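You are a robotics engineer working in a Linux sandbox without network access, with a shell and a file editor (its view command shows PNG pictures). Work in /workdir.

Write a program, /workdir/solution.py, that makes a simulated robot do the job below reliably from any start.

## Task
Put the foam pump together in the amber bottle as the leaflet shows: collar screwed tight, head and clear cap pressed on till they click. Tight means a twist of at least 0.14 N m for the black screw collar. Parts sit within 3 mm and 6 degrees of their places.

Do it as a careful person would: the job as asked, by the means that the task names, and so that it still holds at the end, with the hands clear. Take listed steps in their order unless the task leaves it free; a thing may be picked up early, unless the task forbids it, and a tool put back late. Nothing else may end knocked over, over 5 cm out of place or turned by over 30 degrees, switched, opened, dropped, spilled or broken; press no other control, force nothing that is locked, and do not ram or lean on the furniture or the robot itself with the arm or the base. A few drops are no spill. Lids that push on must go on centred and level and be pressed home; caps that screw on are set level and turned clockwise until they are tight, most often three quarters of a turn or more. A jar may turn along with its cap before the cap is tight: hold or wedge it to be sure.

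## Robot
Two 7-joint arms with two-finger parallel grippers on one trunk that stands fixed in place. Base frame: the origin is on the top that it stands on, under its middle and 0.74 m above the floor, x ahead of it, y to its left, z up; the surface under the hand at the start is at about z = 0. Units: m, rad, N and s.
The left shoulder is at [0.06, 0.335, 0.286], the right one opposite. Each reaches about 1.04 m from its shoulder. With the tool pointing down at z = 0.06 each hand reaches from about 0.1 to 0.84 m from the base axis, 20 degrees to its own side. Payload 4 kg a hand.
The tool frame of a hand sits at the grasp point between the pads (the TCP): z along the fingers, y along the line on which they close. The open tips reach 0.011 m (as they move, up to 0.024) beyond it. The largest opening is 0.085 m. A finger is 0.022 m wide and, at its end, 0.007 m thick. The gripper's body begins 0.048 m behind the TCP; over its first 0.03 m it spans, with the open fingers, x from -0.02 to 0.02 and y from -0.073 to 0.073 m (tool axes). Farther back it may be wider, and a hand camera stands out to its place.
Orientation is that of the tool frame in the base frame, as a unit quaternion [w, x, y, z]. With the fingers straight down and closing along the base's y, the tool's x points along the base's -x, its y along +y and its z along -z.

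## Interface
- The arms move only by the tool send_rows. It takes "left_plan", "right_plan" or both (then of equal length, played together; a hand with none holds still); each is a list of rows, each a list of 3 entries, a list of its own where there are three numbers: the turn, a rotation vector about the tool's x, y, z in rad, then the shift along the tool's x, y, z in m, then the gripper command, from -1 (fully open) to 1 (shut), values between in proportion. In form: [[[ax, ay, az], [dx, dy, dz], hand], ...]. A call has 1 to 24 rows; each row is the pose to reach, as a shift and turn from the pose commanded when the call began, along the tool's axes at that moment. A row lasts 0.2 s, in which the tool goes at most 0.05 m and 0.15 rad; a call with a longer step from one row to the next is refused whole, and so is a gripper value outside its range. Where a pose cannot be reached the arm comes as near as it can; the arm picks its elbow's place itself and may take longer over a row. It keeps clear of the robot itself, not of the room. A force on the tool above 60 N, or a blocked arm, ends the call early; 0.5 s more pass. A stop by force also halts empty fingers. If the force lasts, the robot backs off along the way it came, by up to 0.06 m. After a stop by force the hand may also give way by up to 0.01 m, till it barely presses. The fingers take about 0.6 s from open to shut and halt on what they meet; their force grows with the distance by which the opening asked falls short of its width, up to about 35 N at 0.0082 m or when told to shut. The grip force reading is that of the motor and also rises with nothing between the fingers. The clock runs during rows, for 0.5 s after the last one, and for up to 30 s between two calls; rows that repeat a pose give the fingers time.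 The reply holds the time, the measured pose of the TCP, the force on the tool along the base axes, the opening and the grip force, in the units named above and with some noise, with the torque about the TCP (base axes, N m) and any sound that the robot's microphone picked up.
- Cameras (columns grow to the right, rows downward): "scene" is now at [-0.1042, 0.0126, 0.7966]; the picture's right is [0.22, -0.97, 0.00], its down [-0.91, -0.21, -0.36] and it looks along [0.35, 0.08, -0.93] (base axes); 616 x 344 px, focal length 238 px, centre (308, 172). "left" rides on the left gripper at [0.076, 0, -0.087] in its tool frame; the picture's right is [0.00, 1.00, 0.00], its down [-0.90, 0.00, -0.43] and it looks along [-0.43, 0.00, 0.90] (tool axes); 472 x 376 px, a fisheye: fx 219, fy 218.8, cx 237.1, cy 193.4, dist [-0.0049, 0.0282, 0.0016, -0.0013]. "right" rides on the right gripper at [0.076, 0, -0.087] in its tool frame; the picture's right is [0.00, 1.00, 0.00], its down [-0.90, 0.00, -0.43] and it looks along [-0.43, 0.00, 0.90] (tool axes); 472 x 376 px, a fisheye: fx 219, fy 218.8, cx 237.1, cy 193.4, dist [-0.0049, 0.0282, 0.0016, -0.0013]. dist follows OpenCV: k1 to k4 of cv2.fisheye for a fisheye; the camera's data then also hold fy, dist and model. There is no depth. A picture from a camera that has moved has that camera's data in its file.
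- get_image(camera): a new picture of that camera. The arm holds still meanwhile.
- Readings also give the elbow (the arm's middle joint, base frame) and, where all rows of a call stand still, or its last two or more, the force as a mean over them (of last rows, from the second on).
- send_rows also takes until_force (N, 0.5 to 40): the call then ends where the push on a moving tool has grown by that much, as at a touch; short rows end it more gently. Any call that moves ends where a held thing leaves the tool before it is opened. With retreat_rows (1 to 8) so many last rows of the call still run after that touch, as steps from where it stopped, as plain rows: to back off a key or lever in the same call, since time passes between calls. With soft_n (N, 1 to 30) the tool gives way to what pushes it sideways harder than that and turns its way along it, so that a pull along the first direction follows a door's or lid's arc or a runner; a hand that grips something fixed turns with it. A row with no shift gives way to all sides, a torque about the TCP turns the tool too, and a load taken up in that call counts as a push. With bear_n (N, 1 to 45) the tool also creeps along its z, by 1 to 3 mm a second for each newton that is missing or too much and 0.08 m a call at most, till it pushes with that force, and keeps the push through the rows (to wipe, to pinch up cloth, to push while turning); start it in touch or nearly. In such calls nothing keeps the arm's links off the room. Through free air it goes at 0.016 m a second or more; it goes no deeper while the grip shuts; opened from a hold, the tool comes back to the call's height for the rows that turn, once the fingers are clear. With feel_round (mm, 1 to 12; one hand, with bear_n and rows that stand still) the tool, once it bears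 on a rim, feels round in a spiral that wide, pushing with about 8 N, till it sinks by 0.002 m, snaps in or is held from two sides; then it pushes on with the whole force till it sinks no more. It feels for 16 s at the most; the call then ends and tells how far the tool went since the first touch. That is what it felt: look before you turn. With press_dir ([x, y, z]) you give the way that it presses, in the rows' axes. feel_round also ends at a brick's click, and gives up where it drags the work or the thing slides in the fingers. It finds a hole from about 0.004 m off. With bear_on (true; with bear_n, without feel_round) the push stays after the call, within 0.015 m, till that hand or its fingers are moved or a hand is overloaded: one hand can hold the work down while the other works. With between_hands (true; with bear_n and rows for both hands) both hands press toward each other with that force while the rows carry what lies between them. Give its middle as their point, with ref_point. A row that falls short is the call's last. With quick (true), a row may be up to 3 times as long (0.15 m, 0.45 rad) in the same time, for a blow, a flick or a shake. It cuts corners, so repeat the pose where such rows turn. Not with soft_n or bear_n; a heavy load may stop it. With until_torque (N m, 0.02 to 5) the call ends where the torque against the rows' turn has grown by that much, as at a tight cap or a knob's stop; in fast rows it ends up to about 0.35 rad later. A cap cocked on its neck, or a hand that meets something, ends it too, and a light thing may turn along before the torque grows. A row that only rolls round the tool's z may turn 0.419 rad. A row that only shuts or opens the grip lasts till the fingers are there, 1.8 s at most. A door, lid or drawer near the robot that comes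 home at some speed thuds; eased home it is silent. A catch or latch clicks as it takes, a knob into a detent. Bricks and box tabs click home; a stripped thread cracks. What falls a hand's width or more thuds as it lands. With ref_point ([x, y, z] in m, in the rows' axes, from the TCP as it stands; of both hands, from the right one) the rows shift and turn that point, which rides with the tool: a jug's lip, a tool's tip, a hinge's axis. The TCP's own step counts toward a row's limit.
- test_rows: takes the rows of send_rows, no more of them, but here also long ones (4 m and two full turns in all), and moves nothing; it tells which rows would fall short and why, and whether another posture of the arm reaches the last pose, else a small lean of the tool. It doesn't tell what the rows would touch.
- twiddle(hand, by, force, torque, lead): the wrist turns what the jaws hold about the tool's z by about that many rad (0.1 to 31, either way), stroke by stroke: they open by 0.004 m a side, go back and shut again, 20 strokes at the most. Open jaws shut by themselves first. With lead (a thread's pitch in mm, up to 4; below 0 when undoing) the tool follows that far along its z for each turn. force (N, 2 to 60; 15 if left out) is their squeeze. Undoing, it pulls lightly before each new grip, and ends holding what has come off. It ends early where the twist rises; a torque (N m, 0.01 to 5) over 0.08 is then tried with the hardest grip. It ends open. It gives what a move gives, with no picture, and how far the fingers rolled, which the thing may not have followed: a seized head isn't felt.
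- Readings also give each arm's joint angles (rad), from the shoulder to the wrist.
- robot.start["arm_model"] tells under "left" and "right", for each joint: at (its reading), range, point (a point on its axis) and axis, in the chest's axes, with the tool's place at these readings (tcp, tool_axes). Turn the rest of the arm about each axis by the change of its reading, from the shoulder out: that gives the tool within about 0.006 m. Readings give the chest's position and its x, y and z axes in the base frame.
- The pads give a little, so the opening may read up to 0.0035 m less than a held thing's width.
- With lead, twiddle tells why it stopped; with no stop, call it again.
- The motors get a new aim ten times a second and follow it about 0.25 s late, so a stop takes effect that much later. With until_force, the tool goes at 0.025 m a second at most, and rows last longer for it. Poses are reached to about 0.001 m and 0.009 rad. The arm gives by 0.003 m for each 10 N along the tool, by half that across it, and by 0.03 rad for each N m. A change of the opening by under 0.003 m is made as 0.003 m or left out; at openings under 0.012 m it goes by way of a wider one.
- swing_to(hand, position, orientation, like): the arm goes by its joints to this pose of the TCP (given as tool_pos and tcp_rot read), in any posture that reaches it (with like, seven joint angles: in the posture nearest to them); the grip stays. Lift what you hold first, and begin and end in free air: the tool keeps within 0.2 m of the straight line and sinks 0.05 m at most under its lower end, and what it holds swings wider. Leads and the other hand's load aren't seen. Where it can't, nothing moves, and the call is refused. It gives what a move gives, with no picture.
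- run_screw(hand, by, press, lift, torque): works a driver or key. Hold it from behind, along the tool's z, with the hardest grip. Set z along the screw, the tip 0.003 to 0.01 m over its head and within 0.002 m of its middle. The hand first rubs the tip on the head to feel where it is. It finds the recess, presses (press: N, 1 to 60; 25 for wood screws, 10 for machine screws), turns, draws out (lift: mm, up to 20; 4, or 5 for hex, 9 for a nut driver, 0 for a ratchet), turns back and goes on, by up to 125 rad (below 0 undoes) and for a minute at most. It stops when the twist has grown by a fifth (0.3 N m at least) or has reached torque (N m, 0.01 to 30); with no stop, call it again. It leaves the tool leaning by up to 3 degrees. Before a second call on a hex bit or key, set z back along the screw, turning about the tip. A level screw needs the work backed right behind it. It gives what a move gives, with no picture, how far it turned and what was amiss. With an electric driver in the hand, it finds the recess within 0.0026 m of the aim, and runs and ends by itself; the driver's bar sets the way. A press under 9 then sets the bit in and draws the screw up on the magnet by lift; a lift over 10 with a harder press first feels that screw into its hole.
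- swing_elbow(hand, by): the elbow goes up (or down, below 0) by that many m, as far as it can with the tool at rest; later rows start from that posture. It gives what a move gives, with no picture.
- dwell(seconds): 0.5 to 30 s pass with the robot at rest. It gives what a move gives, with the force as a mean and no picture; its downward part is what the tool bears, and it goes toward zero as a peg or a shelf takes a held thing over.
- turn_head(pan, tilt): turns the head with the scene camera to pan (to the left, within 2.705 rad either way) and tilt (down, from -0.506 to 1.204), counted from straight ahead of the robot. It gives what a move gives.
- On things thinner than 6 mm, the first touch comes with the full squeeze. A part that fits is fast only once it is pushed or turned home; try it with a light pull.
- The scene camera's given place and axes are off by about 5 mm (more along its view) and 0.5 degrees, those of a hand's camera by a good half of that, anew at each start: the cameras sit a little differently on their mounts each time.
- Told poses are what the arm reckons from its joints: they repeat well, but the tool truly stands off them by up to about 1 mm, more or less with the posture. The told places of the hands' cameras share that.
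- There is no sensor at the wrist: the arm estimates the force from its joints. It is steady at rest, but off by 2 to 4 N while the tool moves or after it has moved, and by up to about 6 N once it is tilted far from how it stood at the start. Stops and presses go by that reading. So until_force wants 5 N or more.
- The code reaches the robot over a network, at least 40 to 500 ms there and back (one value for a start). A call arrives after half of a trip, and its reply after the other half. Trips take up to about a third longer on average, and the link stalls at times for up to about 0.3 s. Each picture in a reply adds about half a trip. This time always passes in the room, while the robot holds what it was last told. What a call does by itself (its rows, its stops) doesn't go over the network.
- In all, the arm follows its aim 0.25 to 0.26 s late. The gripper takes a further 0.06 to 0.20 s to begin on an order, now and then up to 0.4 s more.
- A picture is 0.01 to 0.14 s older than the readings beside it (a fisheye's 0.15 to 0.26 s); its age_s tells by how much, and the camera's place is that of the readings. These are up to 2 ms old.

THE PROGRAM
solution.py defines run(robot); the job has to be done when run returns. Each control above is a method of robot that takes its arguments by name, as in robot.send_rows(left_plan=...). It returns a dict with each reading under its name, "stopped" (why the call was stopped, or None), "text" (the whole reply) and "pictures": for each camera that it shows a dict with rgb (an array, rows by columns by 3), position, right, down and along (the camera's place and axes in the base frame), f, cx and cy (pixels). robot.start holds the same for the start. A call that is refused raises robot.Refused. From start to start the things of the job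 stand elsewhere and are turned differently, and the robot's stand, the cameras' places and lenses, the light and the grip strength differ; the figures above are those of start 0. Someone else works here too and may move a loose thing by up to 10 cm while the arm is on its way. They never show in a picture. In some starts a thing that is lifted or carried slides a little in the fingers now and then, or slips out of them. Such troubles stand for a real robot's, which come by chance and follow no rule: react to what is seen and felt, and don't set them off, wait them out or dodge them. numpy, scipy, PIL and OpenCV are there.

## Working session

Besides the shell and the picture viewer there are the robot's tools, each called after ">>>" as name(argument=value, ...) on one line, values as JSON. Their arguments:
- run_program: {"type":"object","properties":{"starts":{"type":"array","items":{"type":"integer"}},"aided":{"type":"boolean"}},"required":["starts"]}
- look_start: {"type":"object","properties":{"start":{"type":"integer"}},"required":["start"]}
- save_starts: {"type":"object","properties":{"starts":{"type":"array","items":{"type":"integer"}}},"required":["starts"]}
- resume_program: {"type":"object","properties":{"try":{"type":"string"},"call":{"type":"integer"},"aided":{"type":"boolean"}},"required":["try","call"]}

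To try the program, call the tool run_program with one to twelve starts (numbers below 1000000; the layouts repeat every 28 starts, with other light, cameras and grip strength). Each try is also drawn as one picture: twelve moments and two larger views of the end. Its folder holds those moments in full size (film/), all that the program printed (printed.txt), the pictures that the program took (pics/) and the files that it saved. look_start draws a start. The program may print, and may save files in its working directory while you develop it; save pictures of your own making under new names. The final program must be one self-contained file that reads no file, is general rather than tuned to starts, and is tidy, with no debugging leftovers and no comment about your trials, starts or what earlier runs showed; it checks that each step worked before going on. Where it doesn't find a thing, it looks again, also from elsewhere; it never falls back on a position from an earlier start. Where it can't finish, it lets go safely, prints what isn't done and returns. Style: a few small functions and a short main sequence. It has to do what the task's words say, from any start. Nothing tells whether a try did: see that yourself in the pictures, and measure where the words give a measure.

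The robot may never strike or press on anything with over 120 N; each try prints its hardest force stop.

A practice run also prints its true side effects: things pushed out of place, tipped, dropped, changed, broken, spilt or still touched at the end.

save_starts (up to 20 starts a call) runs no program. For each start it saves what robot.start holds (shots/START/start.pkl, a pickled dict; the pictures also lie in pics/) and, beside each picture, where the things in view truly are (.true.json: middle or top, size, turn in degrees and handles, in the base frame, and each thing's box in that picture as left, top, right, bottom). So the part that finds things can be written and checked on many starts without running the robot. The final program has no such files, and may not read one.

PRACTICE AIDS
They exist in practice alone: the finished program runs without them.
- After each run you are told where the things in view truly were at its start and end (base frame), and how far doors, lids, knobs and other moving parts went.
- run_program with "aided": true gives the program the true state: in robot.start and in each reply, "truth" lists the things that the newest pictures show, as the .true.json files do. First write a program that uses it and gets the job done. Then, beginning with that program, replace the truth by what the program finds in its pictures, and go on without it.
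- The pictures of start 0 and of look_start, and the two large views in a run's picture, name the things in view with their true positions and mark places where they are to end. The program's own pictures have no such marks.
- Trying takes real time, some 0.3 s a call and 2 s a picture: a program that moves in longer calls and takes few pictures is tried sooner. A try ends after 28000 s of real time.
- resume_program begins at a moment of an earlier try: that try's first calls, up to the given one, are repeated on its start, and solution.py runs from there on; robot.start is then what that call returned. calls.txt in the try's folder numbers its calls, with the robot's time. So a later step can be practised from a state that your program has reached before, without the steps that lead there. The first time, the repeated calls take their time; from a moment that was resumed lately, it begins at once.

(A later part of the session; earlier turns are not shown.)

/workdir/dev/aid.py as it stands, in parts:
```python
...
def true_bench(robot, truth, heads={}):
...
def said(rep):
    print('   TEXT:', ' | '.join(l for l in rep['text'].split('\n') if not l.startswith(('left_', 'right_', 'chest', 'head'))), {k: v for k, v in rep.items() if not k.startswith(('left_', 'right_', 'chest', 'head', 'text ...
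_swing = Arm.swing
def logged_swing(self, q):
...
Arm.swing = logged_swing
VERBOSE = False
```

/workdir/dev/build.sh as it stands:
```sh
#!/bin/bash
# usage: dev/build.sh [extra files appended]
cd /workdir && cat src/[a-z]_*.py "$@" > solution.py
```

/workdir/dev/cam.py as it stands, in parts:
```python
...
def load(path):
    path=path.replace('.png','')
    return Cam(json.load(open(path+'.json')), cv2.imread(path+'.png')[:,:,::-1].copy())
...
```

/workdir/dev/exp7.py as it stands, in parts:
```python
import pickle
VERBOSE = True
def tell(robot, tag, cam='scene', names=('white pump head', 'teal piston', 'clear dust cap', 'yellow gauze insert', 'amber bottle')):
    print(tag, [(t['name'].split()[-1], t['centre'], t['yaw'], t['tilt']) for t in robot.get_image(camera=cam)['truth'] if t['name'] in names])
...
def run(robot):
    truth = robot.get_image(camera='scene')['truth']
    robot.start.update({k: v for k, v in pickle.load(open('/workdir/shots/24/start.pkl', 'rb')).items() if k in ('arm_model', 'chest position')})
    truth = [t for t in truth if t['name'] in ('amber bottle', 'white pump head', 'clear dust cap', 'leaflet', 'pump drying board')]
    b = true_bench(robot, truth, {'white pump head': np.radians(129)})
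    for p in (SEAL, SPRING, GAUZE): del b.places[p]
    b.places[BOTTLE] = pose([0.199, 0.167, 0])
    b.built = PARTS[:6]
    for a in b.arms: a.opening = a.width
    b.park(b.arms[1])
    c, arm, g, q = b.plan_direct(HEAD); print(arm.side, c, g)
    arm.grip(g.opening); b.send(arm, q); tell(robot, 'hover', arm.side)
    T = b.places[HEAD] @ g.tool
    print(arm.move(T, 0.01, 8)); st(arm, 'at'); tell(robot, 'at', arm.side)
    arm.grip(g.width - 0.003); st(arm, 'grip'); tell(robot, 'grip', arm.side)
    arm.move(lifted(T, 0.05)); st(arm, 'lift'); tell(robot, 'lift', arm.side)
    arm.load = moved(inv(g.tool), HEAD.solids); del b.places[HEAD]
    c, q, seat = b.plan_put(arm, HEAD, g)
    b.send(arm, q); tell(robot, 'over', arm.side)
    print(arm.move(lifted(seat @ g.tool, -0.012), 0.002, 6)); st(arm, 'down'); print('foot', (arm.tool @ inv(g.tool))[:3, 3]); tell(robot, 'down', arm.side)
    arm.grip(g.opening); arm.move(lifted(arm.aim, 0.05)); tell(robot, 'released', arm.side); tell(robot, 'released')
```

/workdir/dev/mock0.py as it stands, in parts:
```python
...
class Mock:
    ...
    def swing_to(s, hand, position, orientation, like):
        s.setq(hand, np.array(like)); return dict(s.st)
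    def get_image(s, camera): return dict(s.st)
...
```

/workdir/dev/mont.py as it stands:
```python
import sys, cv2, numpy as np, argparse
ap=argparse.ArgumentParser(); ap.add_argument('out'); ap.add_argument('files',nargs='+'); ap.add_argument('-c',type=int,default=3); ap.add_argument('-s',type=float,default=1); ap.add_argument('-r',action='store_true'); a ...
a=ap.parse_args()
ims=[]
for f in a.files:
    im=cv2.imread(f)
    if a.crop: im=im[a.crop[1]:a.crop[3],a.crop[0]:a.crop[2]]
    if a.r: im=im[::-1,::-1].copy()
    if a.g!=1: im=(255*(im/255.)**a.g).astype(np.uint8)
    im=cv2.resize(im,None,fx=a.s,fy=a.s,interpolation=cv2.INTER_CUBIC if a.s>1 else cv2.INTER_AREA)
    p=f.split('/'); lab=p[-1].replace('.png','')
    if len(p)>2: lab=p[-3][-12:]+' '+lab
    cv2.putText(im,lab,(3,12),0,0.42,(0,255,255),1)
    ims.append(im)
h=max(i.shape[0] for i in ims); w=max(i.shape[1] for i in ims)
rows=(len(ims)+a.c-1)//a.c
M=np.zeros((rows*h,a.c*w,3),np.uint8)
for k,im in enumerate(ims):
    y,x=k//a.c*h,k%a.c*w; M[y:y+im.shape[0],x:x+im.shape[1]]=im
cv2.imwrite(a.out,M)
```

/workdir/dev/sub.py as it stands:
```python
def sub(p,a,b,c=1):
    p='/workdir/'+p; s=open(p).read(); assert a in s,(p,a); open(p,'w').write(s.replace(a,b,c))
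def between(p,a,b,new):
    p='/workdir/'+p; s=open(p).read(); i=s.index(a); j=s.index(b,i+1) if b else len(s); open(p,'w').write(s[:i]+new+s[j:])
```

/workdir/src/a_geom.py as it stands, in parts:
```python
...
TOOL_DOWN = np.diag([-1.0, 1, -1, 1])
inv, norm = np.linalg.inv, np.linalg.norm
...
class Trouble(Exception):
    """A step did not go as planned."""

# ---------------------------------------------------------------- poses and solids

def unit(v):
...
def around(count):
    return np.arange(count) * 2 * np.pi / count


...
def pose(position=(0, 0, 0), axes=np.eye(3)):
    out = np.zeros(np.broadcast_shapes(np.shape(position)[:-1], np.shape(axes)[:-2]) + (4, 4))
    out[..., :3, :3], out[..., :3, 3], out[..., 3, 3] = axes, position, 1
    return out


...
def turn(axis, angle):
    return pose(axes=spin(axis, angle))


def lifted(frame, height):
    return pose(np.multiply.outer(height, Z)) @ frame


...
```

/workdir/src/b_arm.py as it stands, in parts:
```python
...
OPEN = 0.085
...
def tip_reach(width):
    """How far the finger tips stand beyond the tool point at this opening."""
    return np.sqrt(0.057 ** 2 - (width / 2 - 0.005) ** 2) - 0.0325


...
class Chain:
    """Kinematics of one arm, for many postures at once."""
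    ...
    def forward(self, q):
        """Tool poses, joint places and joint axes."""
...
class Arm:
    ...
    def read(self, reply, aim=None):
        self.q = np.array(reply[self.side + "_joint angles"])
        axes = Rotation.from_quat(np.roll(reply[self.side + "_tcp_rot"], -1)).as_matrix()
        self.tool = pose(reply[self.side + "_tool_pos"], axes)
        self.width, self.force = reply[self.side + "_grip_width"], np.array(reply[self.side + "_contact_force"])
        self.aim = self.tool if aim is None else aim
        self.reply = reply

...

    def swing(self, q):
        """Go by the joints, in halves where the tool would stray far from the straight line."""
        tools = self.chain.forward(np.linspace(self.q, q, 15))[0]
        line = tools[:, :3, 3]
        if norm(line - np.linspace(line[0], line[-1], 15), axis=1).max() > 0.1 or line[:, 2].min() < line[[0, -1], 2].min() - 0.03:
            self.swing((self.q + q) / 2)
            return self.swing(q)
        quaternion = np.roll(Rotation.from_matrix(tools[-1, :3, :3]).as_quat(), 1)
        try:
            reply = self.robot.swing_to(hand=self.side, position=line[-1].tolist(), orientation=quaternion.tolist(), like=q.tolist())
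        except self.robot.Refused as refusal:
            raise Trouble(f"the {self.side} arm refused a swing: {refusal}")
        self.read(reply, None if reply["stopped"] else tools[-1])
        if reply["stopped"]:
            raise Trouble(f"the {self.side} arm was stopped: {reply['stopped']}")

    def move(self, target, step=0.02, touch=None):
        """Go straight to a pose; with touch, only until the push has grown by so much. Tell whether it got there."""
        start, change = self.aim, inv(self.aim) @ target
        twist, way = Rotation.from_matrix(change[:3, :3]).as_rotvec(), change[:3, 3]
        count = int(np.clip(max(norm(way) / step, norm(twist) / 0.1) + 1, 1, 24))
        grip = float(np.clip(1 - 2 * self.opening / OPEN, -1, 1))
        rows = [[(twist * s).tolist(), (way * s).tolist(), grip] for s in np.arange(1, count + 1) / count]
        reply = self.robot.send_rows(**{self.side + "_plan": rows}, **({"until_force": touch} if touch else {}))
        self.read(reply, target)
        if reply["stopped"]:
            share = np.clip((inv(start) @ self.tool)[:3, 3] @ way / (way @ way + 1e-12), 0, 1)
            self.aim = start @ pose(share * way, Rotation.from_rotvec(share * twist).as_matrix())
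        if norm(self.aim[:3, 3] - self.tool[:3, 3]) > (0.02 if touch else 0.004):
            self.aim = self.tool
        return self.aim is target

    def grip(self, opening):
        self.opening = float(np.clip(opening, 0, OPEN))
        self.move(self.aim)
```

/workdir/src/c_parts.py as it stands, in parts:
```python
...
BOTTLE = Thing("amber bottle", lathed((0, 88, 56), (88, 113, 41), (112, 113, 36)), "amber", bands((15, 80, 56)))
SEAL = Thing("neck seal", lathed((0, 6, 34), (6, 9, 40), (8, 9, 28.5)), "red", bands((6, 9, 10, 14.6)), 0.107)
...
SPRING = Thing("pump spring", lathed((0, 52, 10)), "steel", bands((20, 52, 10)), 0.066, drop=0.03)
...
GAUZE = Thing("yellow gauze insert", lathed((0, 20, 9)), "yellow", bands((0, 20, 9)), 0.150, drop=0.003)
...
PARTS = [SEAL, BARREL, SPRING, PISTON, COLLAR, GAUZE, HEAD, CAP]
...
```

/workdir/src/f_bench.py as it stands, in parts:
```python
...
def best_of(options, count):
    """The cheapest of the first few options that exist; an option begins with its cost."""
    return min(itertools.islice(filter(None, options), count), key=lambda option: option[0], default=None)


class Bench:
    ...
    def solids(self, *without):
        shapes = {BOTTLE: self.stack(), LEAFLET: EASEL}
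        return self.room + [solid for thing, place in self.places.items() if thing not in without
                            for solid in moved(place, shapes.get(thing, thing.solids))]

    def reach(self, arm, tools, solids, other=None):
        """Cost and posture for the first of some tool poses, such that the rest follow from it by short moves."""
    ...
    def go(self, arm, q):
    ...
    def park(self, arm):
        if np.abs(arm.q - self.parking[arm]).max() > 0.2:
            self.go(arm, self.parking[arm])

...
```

```bash
cd /workdir; cat dev/exp8.py; python3 - <<'E'
import pickle, numpy as np, sys
sys.path.insert(0,'dev')
exec(open('src/a_geom.py').read()+open('src/b_arm.py').read())
for s in (1,13,21,27):
    L=pickle.load(open(f'runs/030_start{s}/log.pkl','rb'))
    st=pickle.load(open(f'shots/{s}/start.pkl','rb'))
    ch={k:Chain(st,k) for k in ('left','right')}
    for side,q0,q,got,oq,why,t in L:
        if why:
            tl,j,_=ch[side].forward(np.linspace(q0,q,5))
            print(s,side,np.round(q0,2),np.round(q,2),why); print(np.round(tl[:,:3,3],2).tolist()); print(' elbow',np.round(j[:,3],2).tolist())
E
```

```text
import pickle
def run(robot):
    b = true_bench(robot, robot.start['truth'])
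    log = []
    rng = np.random.default_rng(int(abs(robot.start['left_tool_pos'][0]) * 1e4))
    for arm in b.arms:
        solids, other, hand = b.solids(), b.other(arm).balls(), arm.hand()
        home = arm.q.copy(); n = 0
        while n < 70:
            q = arm.chain.within(home + 0.6 * (arm.q - home) + rng.standard_normal(7) * [0.6, 0.4, 0.6, 0.4, 0.6, 0.5, 0.3])
            c = arm.clearance(np.linspace(arm.q, q, 40), solids, other, hand)
            if c.min() < min(0.02, c[0] - 0.001) or c[-1] < 0.03: continue
            tools = arm.chain.forward(np.linspace(arm.q, q, 15))[0]; line = tools[:, :3, 3]
            if norm(line - np.linspace(line[0], line[-1], 15), axis=1).max() > 0.1 or line[:, 2].min() < line[[0, -1], 2].min() - 0.03: continue
            if norm(line[:, :2], axis=1).max() > 0.85: continue
            n += 1; q0 = arm.q
            try: _swing(arm, q); why = ''
            except Trouble as e: why = str(e)
            log.append((arm.side, q0, q, arm.q, b.other(arm).q, why, arm.reply['t']))
    pickle.dump(log, open('log.pkl', 'wb'))
    print(sum(bool(l[5]) for l in log), len(log), {l[5] for l in log})
13 left [-1.42  0.34 -2.42  0.57  0.08  1.94  2.44] [-0.72 -0.16 -1.7   0.8   0.82  1.22  2.38] the left arm refused a swing: it found no way there; nothing moved
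[[0.27, 0.2, 0.78], [0.35, 0.14, 0.77], [0.4, 0.1, 0.78], [0.42, 0.06, 0.81], [0.39, 0.02, 0.87]]
 elbow [[0.06, 0.47, 0.68], [0.07, 0.42, 0.7], [0.06, 0.37, 0.71], [0.04, 0.32, 0.71], [-0.0, 0.29, 0.7]]
13 left [-0.16  0.71 -2.39  1.2   0.02  1.94  1.61] [-0.47  0.98 -2.33  1.22  0.47  0.97  1.66] the left arm refused a swing: it found no way there; nothing moved
[[0.07, 0.15, 0.6], [0.11, 0.07, 0.63], [0.19, 0.02, 0.66], [0.29, -0.01, 0.7], [0.4, -0.0, 0.74]]
 elbow [[0.32, 0.39, 0.61], [0.34, 0.42, 0.59], [0.35, 0.44, 0.57], [0.36, 0.47, 0.55], [0.36, 0.5, 0.52]]
13 right [-1.12 -0.21 -0.87  0.89  0.16  1.61  1.74] [-0.64 -0.29  0.25  1.57 -0.06  0.34  2.11] the right arm refused a swing: it found no way there; nothing moved
[[0.42, -0.4, 0.72], [0.44, -0.47, 0.73], [0.45, -0.55, 0.75], [0.42, -0.64, 0.76], [0.36, -0.73, 0.76]]
 elbow [[0.01, -0.25, 0.7], [0.0, -0.25, 0.69], [-0.01, -0.25, 0.69], [-0.03, -0.26, 0.69], [-0.04, -0.26, 0.69]]
21 right [-0.61  0.11 -1.03  1.99 -1.13  0.78  2.14] [-1.53  0.29 -0.66  2.43 -1.63  1.73  2.65] the right arm refused a swing: it found no way there; nothing moved
[[0.39, 0.03, 0.4], [0.41, -0.05, 0.39], [0.42, -0.13, 0.42], [0.43, -0.22, 0.47], [0.41, -0.34, 0.52]]
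 elbow [[0.09, -0.36, 0.7], [0.09, -0.38, 0.7], [0.09, -0.4, 0.7], [0.08, -0.43, 0.7], [0.06, -0.45, 0.69]]
```

View /workdir/start0/pics/000_scene.png

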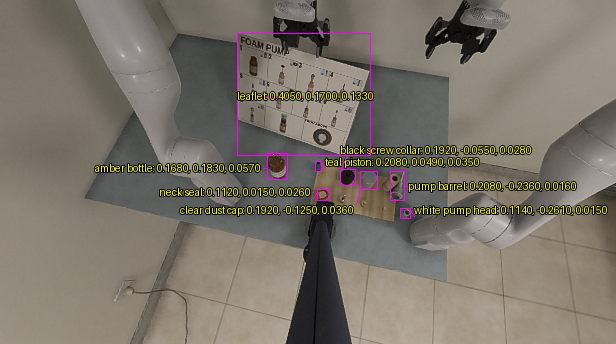

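```bash
cd /workdir; cat dev/sub.py; python3 - <<'E'
import sys; sys.path.insert(0,'dev')
from sub import *
between('src/b_arm.py', '    def swing(self, q):', '    def move(self', '''    def swing(self, q):
        """Go by the joints; in halves where the tool would stray far from the straight line or the robot finds no way."""
        tools = self.chain.forward(np.linspace(self.q, q, 15))[0]
        line = tools[:, :3, 3]
        if norm(line - np.linspace(line[0], line[-1], 15), axis=1).max() < 0.1 and line[:, 2].min() > line[[0, -1], 2].min() - 0.03:
            quaternion = np.roll(Rotation.from_matrix(tools[-1, :3, :3]).as_quat(), 1)
            try:
                reply = self.robot.swing_to(hand=self.side, position=line[-1].tolist(), orientation=quaternion.tolist(), like=q.tolist())
                self.read(reply, None if reply["stopped"] else tools[-1])
                return require(not reply["stopped"], f"the {self.side} arm was stopped: {reply['stopped']}")
            except self.robot.Refused:
                if np.abs(q - self.q).max() < 0.25:
                    return require(self.move(tools[-1]), f"the {self.side} arm finds no way")
        self.swing((self.q + q) / 2)
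        self.swing(q)

''')
sub('src/a_geom.py','''# ---------------------------------------------------------------- poses and solids
''','''def require(condition, complaint):
    if not condition:
        raise Trouble(complaint)


# ---------------------------------------------------------------- poses and solids
''')
E
sed -n '/def swing/,/def move/p' src/b_arm.py; dev/build.sh dev/aid.py dev/exp7.py
```

```text
def sub(p,a,b,c=1):
    p='/workdir/'+p; s=open(p).read(); assert a in s,(p,a); open(p,'w').write(s.replace(a,b,c))
def between(p,a,b,new):
    p='/workdir/'+p; s=open(p).read(); i=s.index(a); j=s.index(b,i+1) if b else len(s); open(p,'w').write(s[:i]+new+s[j:])
    def swing(self, q):
        """Go by the joints; in halves where the tool would stray far from the straight line or the robot finds no way."""
        tools = self.chain.forward(np.linspace(self.q, q, 15))[0]
        line = tools[:, :3, 3]
        if norm(line - np.linspace(line[0], line[-1], 15), axis=1).max() < 0.1 and line[:, 2].min() > line[[0, -1], 2].min() - 0.03:
            quaternion = np.roll(Rotation.from_matrix(tools[-1, :3, :3]).as_quat(), 1)
            try:
                reply = self.robot.swing_to(hand=self.side, position=line[-1].tolist(), orientation=quaternion.tolist(), like=q.tolist())
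                self.read(reply, None if reply["stopped"] else tools[-1])
                return require(not reply["stopped"], f"the {self.side} arm was stopped: {reply['stopped']}")
            except self.robot.Refused:
                if np.abs(q - self.q).max() < 0.25:
                    return require(self.move(tools[-1]), f"the {self.side} arm finds no way")
        self.swing((self.q + q) / 2)
        self.swing(q)

    def move(self, target, step=0.02, touch=None):
```

>>> resume_program(try="025_start24", call=337, aided=true)

```text
start 24: the program ran to its end; ended at 381 s after 32 calls; force stops 0; side effects: fp bottle is still touched; fp collar is still touched; picture: runs/031_start24/film.png
truly, at the start (base frame, m): amber bottle middle [0.199, 0.166, 0.057], turned -102.0 degrees; neck seal middle [0.112, 0.015, 0.026], turned -90.0 degrees; pump barrel middle [0.192, -0.195, 0.072], turned -90.0 degrees; pump spring middle [0.112, -0.055, 0.035], turned -90.0 degrees; teal piston middle [0.172, 0.005, 0.035], turned -25.0 degrees; yellow gauze insert middle [0.112, -0.125, 0.031], turned -90.0 degrees; black screw collar middle [0.192, -0.055, 0.028], turned -90.0 degrees; white pump head middle [0.032, -0.241, 0.011], turned -141.0 degrees; clear dust cap middle [0.192, -0.125, 0.036], turned -90.0 degrees; leaflet middle [0.414, 0.129, 0.133], turned -81.0 degrees; pump drying board middle [0.152, -0.09, 0.047], turned -90.0 degrees
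truly, at the end (base frame, m): amber bottle middle [0.2, 0.17, 0.245], turned 87.0 degrees; teal piston middle [0.184, 0.131, 0.172], turned 3.0 degrees; yellow gauze insert middle [0.277, 0.07, 0.005], turned -4.0 degrees; black screw collar middle [0.189, 0.141, 0.19], turned 132.0 degrees; white pump head middle [0.032, -0.241, 0.011], turned -141.0 degrees; leaflet middle [0.414, 0.129, 0.133], turned -81.0 degrees; pump drying board middle [0.152, -0.09, 0.047], turned -90.0 degrees
t: 362.3 | left joints allow a turn about the tool's z of: [5.061, -0.873] {"left joints allow a turn about the tool's z of": [5.061, -0.873]}
grip [('bottle', [0.003, -0.203, 0.051], -90.0, 63), ('piston', [0.047, -0.256, 0.086], 24.0, 64), ('insert', [0.064, -0.274, 0.097], -80.0, 64), ('head', [0.032, -0.241, 0.011], -141.0, 90), ('cap', [0.192, -0.125, 0.036], -90.0, 0)]
lift [ 0.0314 -0.2373  0.0812] [ 2.6  0.3 -1.3] 0.0472 None
   TEXT: t: 363.8 | left joints allow a turn about the tool's z of: [5.061, -1.047] {"left joints allow a turn about the tool's z of": [5.061, -1.047]}
lift [('bottle', [0.008, -0.207, 0.058], -79.0, 60), ('piston', [0.051, -0.259, 0.096], 27.0, 61), ('insert', [0.068, -0.275, 0.109], -33.0, 61), ('head', [0.032, -0.241, 0.011], -141.0, 90), ('cap', [0.192, -0.125, 0.036], -90.0, 0)]
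swing left [ 1.31  0.95 -0.91  1.76  1.52  1.1  -2.06] [ 1.16  0.38 -0.37  1.96  0.39  1.38 -0.7 ] got [-0.01 -0.   -0.01 -0.    0.    0.   -0.  ] [0.178 0.111 0.209] 368.9
swing left [ 1.15  0.38 -0.38  1.96  0.39  1.38 -0.71] [ 1.13  0.61 -0.45  1.79  0.73  1.7  -0.47] got [ 0.01 -0.    0.02 -0.   -0.01 -0.01  0.01] [0.273 0.087 0.238] 370.6
swing left [ 1.14  0.61 -0.43  1.78  0.72  1.69 -0.46] [ 1.22  0.69 -0.39  1.87  0.48  1.7   0.05] got [-0.  0. -0. -0. -0.  0. -0.] [0.192 0.148 0.209] 373.0
over [('bottle', [0.2, 0.17, 0.247], 87.0, 150), ('piston', [0.185, 0.131, 0.174], 4.0, 151), ('insert', [0.277, 0.07, 0.005], -4.0, 90), ('head', [0.032, -0.241, 0.011], -141.0, 90), ('cap', [0.192, -0.125, 0.036], -90.0, 0)]
True
down [0.1915 0.1485 0.1567] [ 1.7 -2.6 -3.1] 0.0472 None
   TEXT: t: 378.4 | left joints allow a turn about the tool's z of: [3.665, -3.142] {"left joints allow a turn about the tool's z of": [3.665, -3.142]}
foot [0.19865959 0.16741177 0.13770602]
down [('bottle', [0.2, 0.17, 0.195], 87.0, 150), ('piston', [0.184, 0.132, 0.122], 3.0, 151), ('insert', [0.277, 0.07, 0.005], -4.0, 90), ('head', [0.032, -0.241, 0.011], -141.0, 90), ('cap', [0.192, -0.125, 0.036], -90.0, 0)]
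released [('bottle', [0.2, 0.17, 0.245], 87.0, 150), ('piston', [0.184, 0.131, 0.172], 3.0, 151), ('insert', [0.277, 0.07, 0.005], -4.0, 90), ('head', [0.032, -0.241, 0.011], -141.0, 90), ('cap', [0.192, -0.125, 0.036], -90.0, 0)]
released [('bottle', [0.2, 0.17, 0.245], 87.0, 150), ('piston', [0.184, 0.131, 0.172], 3.0, 151), ('insert', [0.277, 0.07, 0.005], -4.0, 90), ('head', [0.032, -0.241, 0.011], -141.0, 90), ('cap', [0.192, -0.125, 0.036], -90.0, 0)]
```

```bash
cd /workdir; tail -30 runs/025_start24/calls.txt | cut -c1-200; cat runs/031_start24/printed.txt | cut -c1-260 | head -30; cat runs/031_start24/calls.txt | cut -c1-160 | tail -35
```

```text
308 301.7 s get_image
309 301.8 s get_image
310 303.2 s send_rows
311 305.4 s swing_to
312 306.1 s send_rows
313 306.2 s get_image
314 307.2 s send_rows
315 308.1 s send_rows
316 308.2 s get_image
317 309.2 s send_rows
318 310.9 s send_rows
319 311.0 s get_image
320 312.2 s send_rows
321 312.2 s get_image
322 313.6 s send_rows
323 317.2 s swing_to
324 317.9 s send_rows
325 318.0 s get_image
326 319.0 s send_rows
327 319.9 s send_rows
328 320.0 s get_image
329 320.1 s get_image
330 322.1 s send_rows
331 322.1 s get_image
332 322.2 s get_image
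333 323.8 s send_rows
334 323.9 s get_image
335 324.6 s send_rows
336 324.7 s get_image
337 324.8 s get_image
swing right [ 0.92  1.   -1.16  0.98  0.8   1.84  2.82] [ 0.68 -0.11 -0.64  0.86  0.76  1.81  2.75] got [-0.05 -0.01 -0.01  0.   -0.03 -0.01  0.02] [ 0.298 -0.105  0.738] 328.6
swing right [ 0.64 -0.12 -0.65  0.86  0.73  1.8   2.77] [ 0.83 -0.26 -0.72  1.03  0.83  1.78  2.74] got [-0.01 -0.   -0.   -0.01 -0.01 -0.    0.  ] [ 0.211 -0.1    0.746] 330.0
swing right [ 0.82 -0.26 -0.73  1.02  0.82  1.78  2.74] [ 1.02 -0.4  -0.8   1.19  0.92  1.75  2.71] got [-0.01 -0.01  0.    0.01 -0.01 -0.01  0.  ] [ 0.132 -0.12   0.75 ] 331.3
swing right [ 0.64 -0.12 -0.65  0.86  0.73  1.8   2.77] [ 1.02 -0.4  -0.8   1.19  0.92  1.75  2.71] got [-0.01 -0.01  0.    0.01 -0.01 -0.01  0.  ] [ 0.132 -0.12   0.75 ] 331.3
swing right [ 1.01 -0.4  -0.79  1.2   0.91  1.74  2.72] [ 1.18 -0.53 -1.    1.2   0.87  1.72  2.77] got [-0.01 -0.01  0.   -0.01 -0.01 -0.    0.01] [-0.014 -0.145  0.756] 332.7
swing right [ 1.16 -0.54 -1.    1.2   0.86  1.71  2.78] [ 1.34 -0.65 -1.2   1.21  0.83  1.7   2.82] got [ 0.03  0.07 -0.1  -0.    0.1   0.07 -0.06] [-0.144 -0.227  0.738] 334.3
swing right [ 1.01 -0.4  -0.79  1.2   0.91  1.74  2.72] [ 1.34 -0.65 -1.2   1.21  0.83  1.7   2.82] got [ 0.03  0.07 -0.1  -0.    0.1   0.07 -0.06] [-0.144 -0.227  0.738] 334.3
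left 3.908261057058571 Grasp(tool=array([[-0.20336832,  0.91354546,  0.35224427, -0.00820946],
       [ 0.45677273,  0.40673664, -0.79115357,  0.01843874],
       [-0.8660254 ,  0.        , -0.5       ,  0.01903427],
       [ 0.        ,  0.        ,  0.        ,  1.        ]]), width=np.float64(0.024), opening=np.float64(0.041999999999999996), cost=np.float64(2.3884915361157364))
swing left [-1.26  1.64 -0.62  2.33 -0.14  0.67  2.63] [-1.06  1.72 -0.88  2.35 -0.34  0.93  2.25] got [ 0.04 -0.04  0.04 -0.   -0.05  0.03  0.08] [0.183 0.144 0.251] 338.5
swing left [-1.02  1.68 -0.84  2.35 -0.39  0.96  2.33] [-1.01  0.97 -1.74  2.35 -0.27  0.9   2.4 ] got [ 0.    0.01  0.01  0.    0.   -0.   -0.  ] [0.127 0.117 0.318] 341.6
swing left [-1.01  0.98 -1.73  2.35 -0.27  0.9   2.4 ] [-0.07  0.78 -1.25  2.12  0.52  0.97  0.39] got [ 0.01 -0.02  0.03  0.   -0.03 -0.02  0.04] [0.202 0.102 0.125] 348.0
swing left [-0.06  0.76 -1.22  2.13  0.49  0.95  0.44] [ 0.87  0.58 -0.76  1.9   1.3   1.04 -1.61] got [ 0.02 -0.01  0.03 -0.   -0.02 -0.01  0.01] [ 0.307 -0.126  0.194] 355.6
swing left [-1.01  0.98 -1.73  2.35 -0.27  0.9   2.4 ] [ 0.87  0.58 -0.76  1.9   1.3   1.04 -1.61] got [ 0.02 -0.01  0.03 -0.   -0.02 -0.01  0.01] [ 0.307 -0.126  0.194] 355.6
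swing left [ 0.89  0.57 -0.73  1.9   1.28  1.02 -1.6 ] [ 1.05  0.54 -0.72  1.95  1.42  1.17 -2.15] got [ 0.01 -0.    0.01 -0.   -0.01 -0.01  0.01] [ 0.282 -0.14   0.235] 357.9
swing left [ 1.06  0.53 -0.7   1.95  1.42  1.16 -2.14] [ 1.3   0.98 -0.96  1.78  1.55  1.15 -2.1 ] got [ 0.02 -0.02  0.04  0.   -0.02 -0.04 -0.  ] [ 0.02  -0.228  0.079] 359.8
hover [('bottle', [0.0, -0.201, 0.06], -88.0, 60), ('piston', [0.043, -0.254, 0.099], 21.0, 62), ('insert', [0.058, -0.272, 0.111], -59.0, 68), ('head', [0.032, -0.241, 0.011], -141.0, 90), ('cap', [0.192, -0.125, 0.036], -90.0, 0)]
False
at [ 0.0234 -0.2304  0.0675] [ 1.1 -0.6 -0.5] 0.0548 stopped in row 3 (left hand): the force on the tool changed by as much as was asked; the commanded pose now lies on the row's line, as far along as the tool got
   TEXT: t: 361.5 | left joints allow a turn about the tool's z of: [5.061, -0.873] | stopped in row 3 (left hand): the force on the tool changed by as much as was asked; the commanded pose now lies on the row's line, as far along as the tool got {"left joints
at [('bottle', [0.003, -0.203, 0.05], -90.0, 63), ('piston', [0.047, -0.256, 0.085], 24.0, 64), ('insert', [0.063, -0.273, 0.097], -82.0, 63), ('head', [0.032, -0.241, 0.011], -141.0, 90), ('cap', [0.192, -0.125, 0.036], -90.0, 0)]
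grip [ 0.0235 -0.2306  0.0683] [ 0.8 -0.3 -0.7] 0.0548 None
   TEXT: t: 362.3 | left joints allow a turn about the tool's z of: [5.061, -0.873] {"left joints allow a turn about the tool's z of": [5.061, -0.873]}
grip [('bottle', [0.003, -0.203, 0.051], -90.0, 63), ('piston', [0.047, -0.256, 0.086], 24.0, 64), ('insert', [0.064, -0.274, 0.097], -80.0, 64), ('head', [0.032, -0.241, 0.011], -141.0, 90), ('cap', [0.192, -0.125, 0.036], -90.0, 0)]
lift [ 0.0314 -0.2373  0.0812] [ 2.6  0.3 -1.3] 0.0472 None
   TEXT: t: 363.8 | left joints allow a turn about the tool's z of: [5.061, -1.047] {"left joints allow a turn about the tool's z of": [5.061, -1.047]}
lift [('bottle', [0.008, -0.207, 0.058], -79.0, 60), ('piston', [0.051, -0.259, 0.096], 27.0, 61), ('insert', [0.068, -0.275, 0.109], -33.0, 61), ('head', [0.032, -0.241, 0.011], -141.0, 90), ('cap', [0.192, -0.125, 0.036], -90.0, 0)]
swing left [ 1.31  0.95 -0.91  1.76  1.52  1.1  -2.06] [ 1.16  0.38 -0.37  1.96  0.39  1.38 -0.7 ] got [-0.01 -0.   -0.01 -0.    0.    0.   -0.  ] [0.178 0.111 0.209] 368.9
333 323.8 s send_rows
334 323.9 s get_image
335 324.6 s send_rows
336 324.7 s get_image
337 324.8 s get_image
338 324.9 s get_image
339 328.6 s swing_to
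340 330.0 s swing_to
341 331.3 s swing_to
342 332.7 s swing_to
343 334.3 s swing_to
344 336.1 s send_rows
345 338.5 s swing_to
346 341.6 s swing_to
347 348.0 s swing_to
348 355.6 s swing_to
349 357.9 s swing_to
350 359.8 s swing_to
351 359.9 s get_image
352 361.5 s send_rows
353 361.5 s get_image
354 362.3 s send_rows
355 362.4 s get_image
356 363.8 s send_rows
357 363.8 s get_image
358 368.9 s swing_to
359 370.6 s swing_to
360 373.0 s swing_to
361 373.1 s get_image
362 378.4 s send_rows
363 378.5 s get_image
364 379.8 s send_rows
365 380.9 s send_rows
366 381.0 s get_image
367 381.1 s get_image
```

View /workdir/runs/031_start24/film.png

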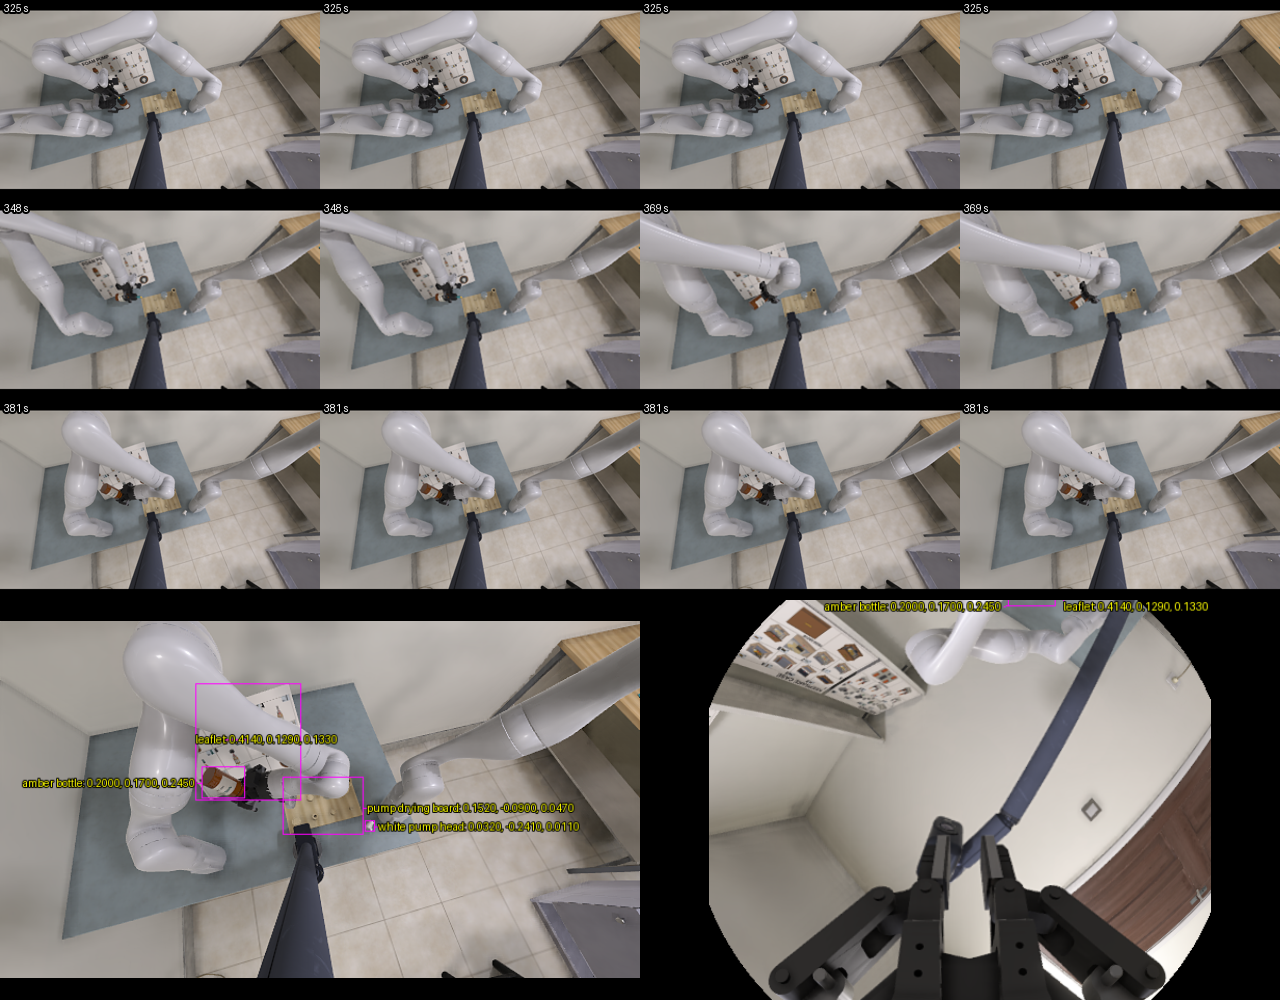

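```bash
cd /workdir; python3 - <<'E'
import sys; sys.path.insert(0,'dev')
from sub import *
sub('dev/exp7.py',"    b.park(b.arms[1])\n","    L=b.arms[0]; L.grip(OPEN); L.move(L.aim @ pose([0,0,-0.07]))\n    b.park(b.arms[1])\n")
sub('dev/exp7.py',"VERBOSE = True","VERBOSE = False")
sub('dev/exp7.py',"'teal piston', 'clear dust cap', 'yellow gauze insert', 'amber bottle'","'teal piston', 'clear dust cap'")
sub('dev/aid.py',"""    print('   TEXT:', ' | '.join(l for l in rep['text'].split('\\n') if not l.startswith(('left_', 'right_', 'chest', 'head'))), {k: v for k, v in rep.items() if not k.startswith(('left_', 'right_', 'chest', 'head', 'text', 'pictures', 'truth', 't', 'stopped'))})""",
"""    extra = {k: v for k, v in rep.items() if not k.startswith(('left', 'right', 'chest', 'head', 'text', 'pictures', 'truth', 'stopped')) and k != 't'}
    lines = [l for l in rep['text'].split('\\n') if not l.startswith(('left', 'right', 'chest', 'head', 't:', 'stopped'))]
    if extra or lines: print('   TEXT:', ' | '.join(lines), extra)""")
E
dev/build.sh dev/aid.py dev/exp7.py
```

```text
(no output)
```

>>> resume_program(try="025_start24", call=337, aided=true)

```text
start 24: the program ran to its end; ended at 380 s after 34 calls; force stops 0; side effects: none; picture: runs/032_start24/film.png
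truly, at the start (base frame, m): amber bottle middle [0.199, 0.166, 0.057], turned -102.0 degrees; neck seal middle [0.112, 0.015, 0.026], turned -90.0 degrees; pump barrel middle [0.192, -0.195, 0.072], turned -90.0 degrees; pump spring middle [0.112, -0.055, 0.035], turned -90.0 degrees; teal piston middle [0.172, 0.005, 0.035], turned -25.0 degrees; yellow gauze insert middle [0.112, -0.125, 0.031], turned -90.0 degrees; black screw collar middle [0.192, -0.055, 0.028], turned -90.0 degrees; white pump head middle [0.032, -0.241, 0.011], turned -141.0 degrees; clear dust cap middle [0.192, -0.125, 0.036], turned -90.0 degrees; leaflet middle [0.414, 0.129, 0.133], turned -81.0 degrees; pump drying board middle [0.152, -0.09, 0.047], turned -90.0 degrees
truly, at the end (base frame, m): amber bottle middle [0.199, 0.167, 0.057], turned -119.0 degrees; teal piston middle [0.199, 0.168, 0.134], turned -44.0 degrees; black screw collar middle [0.199, 0.167, 0.119], turned -163.0 degrees; white pump head middle [0.198, 0.17, 0.171], turned -135.0 degrees; leaflet middle [0.414, 0.129, 0.133], turned -81.0 degrees; pump drying board middle [0.152, -0.09, 0.047], turned -90.0 degrees
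swing right [ 1.17 -0.53 -0.99  1.2   0.86  1.71  2.78] [ 1.34 -0.65 -1.2   1.21  0.83  1.7   2.82] got [ 0.03  0.07 -0.1  -0.    0.1   0.07 -0.06] [-0.143 -0.228  0.738] 336.4
swing right [ 1.   -0.4  -0.79  1.19  0.9   1.74  2.72] [ 1.34 -0.65 -1.2   1.21  0.83  1.7   2.82] got [ 0.03  0.07 -0.1  -0.    0.1   0.07 -0.06] [-0.143 -0.228  0.738] 336.4
left 3.8917846281465795 Grasp(tool=array([[-0.20336832,  0.91354546,  0.35224427, -0.00820946],
       [ 0.45677273,  0.40673664, -0.79115357,  0.01843874],
       [-0.8660254 ,  0.        , -0.5       ,  0.01903427],
       [ 0.        ,  0.        ,  0.        ,  1.        ]]), width=np.float64(0.024), opening=np.float64(0.041999999999999996), cost=np.float64(2.3884915361157364))
swing left [-1.21  1.38 -1.1   2.24 -0.36  1.03  2.61] [-1.12  1.42 -1.79  2.23 -0.31  0.77  1.97] got [-0.04 -0.19  0.17  0.   -0.26  0.12  0.31] [0.26  0.135 0.415] 343.1
hover [('piston', [0.199, 0.168, 0.134], -44.0, 0), ('head', [0.032, -0.241, 0.011], -141.0, 90), ('cap', [0.192, -0.125, 0.036], -90.0, 0)]
True
at [ 0.0297 -0.2377  0.0312] [ 0.  -1.7  2.4] 0.042 None
at [('piston', [0.199, 0.168, 0.134], -44.0, 0), ('head', [0.032, -0.241, 0.011], -141.0, 90), ('cap', [0.192, -0.125, 0.036], -90.0, 0)]
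grip [ 0.0298 -0.2378  0.0315] [-0.5 -1.7  2.2] 0.0244 None
grip [('piston', [0.199, 0.168, 0.134], -44.0, 0), ('head', [0.03, -0.241, 0.011], -144.0, 90), ('cap', [0.192, -0.125, 0.036], -90.0, 0)]
lift [ 0.0299 -0.2378  0.0815] [ 0.9 -1.4  1. ] 0.0244 None
lift [('piston', [0.199, 0.168, 0.134], -44.0, 0), ('head', [0.03, -0.241, 0.061], -143.0, 90), ('cap', [0.192, -0.125, 0.036], -90.0, 0)]
over [('piston', [0.199, 0.168, 0.134], -44.0, 0), ('head', [0.196, 0.169, 0.206], -135.0, 3), ('cap', [0.192, -0.125, 0.036], -90.0, 0)]
False
down [0.1922 0.148  0.1733] [ 1.6 -0.6 -0.6] 0.0244 stopped in row 19 (left hand): the force on the tool changed by as much as was asked; the commanded pose now lies on the row's line, as far along as the tool got
foot [0.19943223 0.16695864 0.15438042]
down [('piston', [0.198, 0.167, 0.134], -44.0, 1), ('head', [0.197, 0.168, 0.171], -135.0, 3), ('cap', [0.192, -0.125, 0.036], -90.0, 0)]
released [('piston', [0.199, 0.168, 0.134], -44.0, 0), ('head', [0.198, 0.17, 0.171], -135.0, 3), ('cap', [0.192, -0.125, 0.036], -90.0, 0)]
released [('piston', [0.199, 0.168, 0.134], -44.0, 0), ('head', [0.198, 0.17, 0.171], -135.0, 3), ('cap', [0.192, -0.125, 0.036], -90.0, 0)]
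```

```bash
cd /workdir; ls runs/032_start24/pics; tail -12 runs/032_start24/calls.txt; cd runs/032_start24/pics; python3 /workdir/dev/mont.py /workdir/pics/m.png $(ls *left.png) -c 3 -s 1
```

```text
387_right.json
387_right.png
388_scene.json
388_scene.png
406_left.json
406_left.png
409_left.json
409_left.png
411_left.json
411_left.png
413_left.json
413_left.png
417_left.json
417_left.png
419_left.json
419_left.png
422_left.json
422_left.png
423_scene.json
423_scene.png
358 364.2 s send_rows
359 364.2 s get_image
360 367.7 s swing_to
361 370.9 s swing_to
362 373.1 s swing_to
363 373.1 s get_image
364 377.5 s send_rows
365 377.5 s get_image
366 378.7 s send_rows
367 379.9 s send_rows
368 379.9 s get_image
369 380.0 s get_image
```

View /workdir/pics/m.png

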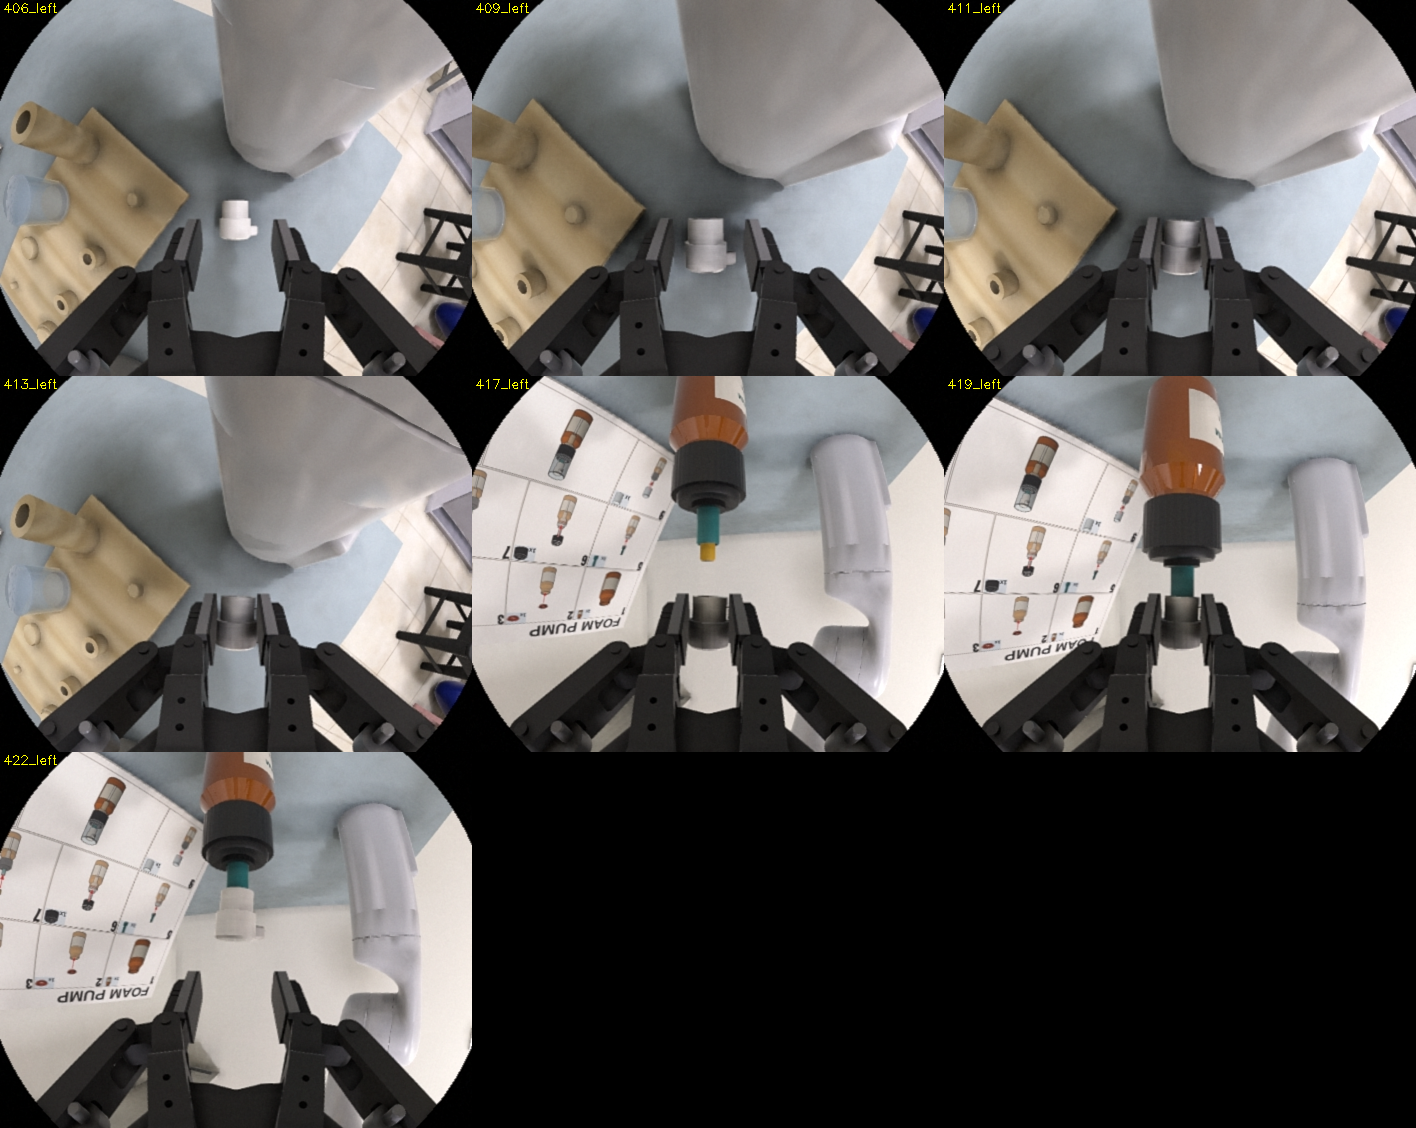

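```bash
cd /workdir; cat > dev/exp9.py <<'E'

import pickle
def tell(robot, tag, cam='scene', names=('white pump head', 'teal piston', 'clear dust cap')):
    print(tag, [(t['name'].split()[-1], t['centre'], t['yaw'], t['tilt']) for t in robot.get_image(camera=cam)['truth'] if t['name'] in names])
def st(a, tag): print(tag, np.round(a.tool[:3, 3], 4), round(a.aim[2, 3], 4), a.force, a.width, (a.reply['stopped'] or '')[:50]); said(a.reply)
def setup(robot, n):
    truth = robot.get_image(camera='scene')['truth']
    robot.start.update({k: v for k, v in pickle.load(open('/workdir/shots/24/start.pkl', 'rb')).items() if k in ('arm_model', 'chest position')})
    truth = [t for t in pickle.load(open('/workdir/dev/t24.pkl', 'rb')) if t['name'] in ('amber bottle', 'clear dust cap', 'leaflet', 'pump drying board')]
    b = true_bench(robot, truth)
    for p in (SEAL, SPRING, GAUZE): del b.places[p]
    b.places[BOTTLE] = pose([0.199, 0.167, 0])
    b.built = PARTS[:n]
    for a in b.arms: a.opening = a.width
    b.parking[b.arms[1]] = b.arms[1].q
    return b
def run(robot):
    b = setup(robot, 7)
    arm = b.arms[0]
    top = 0.186
    tools = [pose([0.199, 0.168, 0]) @ turn(Z, y) @ pose([0, 0, top + tip_reach(0)]) @ TOOL_DOWN for y in around(12)]
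    c, q, T = best_of(((lambda f: f and (*f, T))(b.reach(arm, lifted(T, np.array([0.02, -0.03])), b.solids(BOTTLE))) for T in tools), 12)
    b.go(arm, q); arm.grip(0)
    arm.move(lifted(T, 0.002))
    for i in range(26):
        arm.move(lifted(arm.aim, -0.0015), 0.002); st(arm, f'{i}')
        if i % 3 == 0: tell(robot, '   ', arm.side)
        if arm.force[2] > 45 or arm.reply['stopped']: break
    arm.move(lifted(T, 0.04)); st(arm, 'up'); arm.grip(OPEN); tell(robot, 'end', arm.side)
E
python3 - <<'E'
import json,pickle,glob
f=sorted(glob.glob('/workdir/shots/24/pics/*scene.true.json'))[0]
t=json.load(open(f)); print(type(t), t if isinstance(t,dict) else t[0])
E
```

```text
<class 'dict'> {'time_s': 0.0, 'things': [{'name': 'amber bottle', 'centre': [0.199, 0.166, 0.057], 'size': [0.056, 0.056, 0.113], 'yaw': -102.0, 'tilt': 0, 'foot_top_z': [0.0, 0.113], 'box': [229, 168, 251, 190]}, {'name': 'neck seal', 'centre': [0.112, 0.015, 0.026], 'size': [0.04, 0.04, 0.009], 'yaw': -90.0, 'tilt': 0, 'foot_top_z': [0.021, 0.03], 'box': [280, 188, 291, 198]}, {'name': 'pump barrel', 'centre': [0.192, -0.195, 0.072], 'size': [0.039, 0.039, 0.118], 'yaw': -90.0, 'tilt': 0, 'foot_top_z': [0.013, 0.131], 'box': [330, 145, 341, 157]}, {'name': 'pump spring', 'centre': [0.112, -0.055, 0.035], 'size': [0.01, 0.01, 0.052], 'yaw': -90.0, 'tilt': 0, 'foot_top_z': [0.009, 0.061]}, {'name': 'teal piston', 'centre': [0.172, 0.005, 0.035], 'size': [0.022, 0.022, 0.052], 'yaw': -25.0, 'tilt': 0, 'foot_top_z': [0.009, 0.061], 'box': [282, 173, 288, 182]}, {'name': 'yellow gauze insert', 'centre': [0.112, -0.125, 0.031], 'size': [0.009, 0.009, 0.02], 'yaw': -90.0, 'tilt': 0, 'foot_top_z': [0.021, 0.041]}, {'name': 'black screw collar', 'centre': [0.192, -0.055, 0.028], 'size': [0.048, 0.048,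 0.037], 'yaw': -90.0, 'tilt': 0, 'foot_top_z': [0.009, 0.046], 'box': [292, 163, 305, 176]}, {'name': 'white pump head', 'centre': [0.032, -0.241, 0.011], 'size': [0.024, 0.031, 0.03], 'yaw': -141.0, 'tilt': 90, 'foot_top_z': [-0.007, 0.028], 'box': [351, 192, 360, 202]}, {'name': 'clear dust cap', 'centre': [0.192, -0.125, 0.036], 'size': [0.047, 0.047, 0.053], 'yaw': -90.0, 'tilt': 0, 'foot_top_z': [0.009, 0.062], 'box': [310, 156, 322, 172]}, {'name': 'leaflet', 'centre': [0.414, 0.129, 0.133], 'size': [0.42, 0.193, 0.265], 'yaw': -81.0, 'tilt': 0, 'foot_top_z': [0.0, 0.265], 'box': [151, 60, 299, 172]}, {'name': 'pump drying board', 'centre': [0.152, -0.09, 0.047], 'size': [0.28, 0.15, 0.093], 'yaw': -90.0, 'tilt': 0, 'foot_top_z': [0.0, 0.093], 'box': [271, 153, 349, 205]}]}
```

```bash
cd /workdir; python3 - <<'E'
import json,pickle,glob
f=sorted(glob.glob('/workdir/shots/24/pics/*scene.true.json'))[0]
pickle.dump(json.load(open(f))['things'], open('/workdir/dev/t24.pkl','wb'))
E
dev/build.sh dev/aid.py dev/exp9.py
```

```text
(no output)
```

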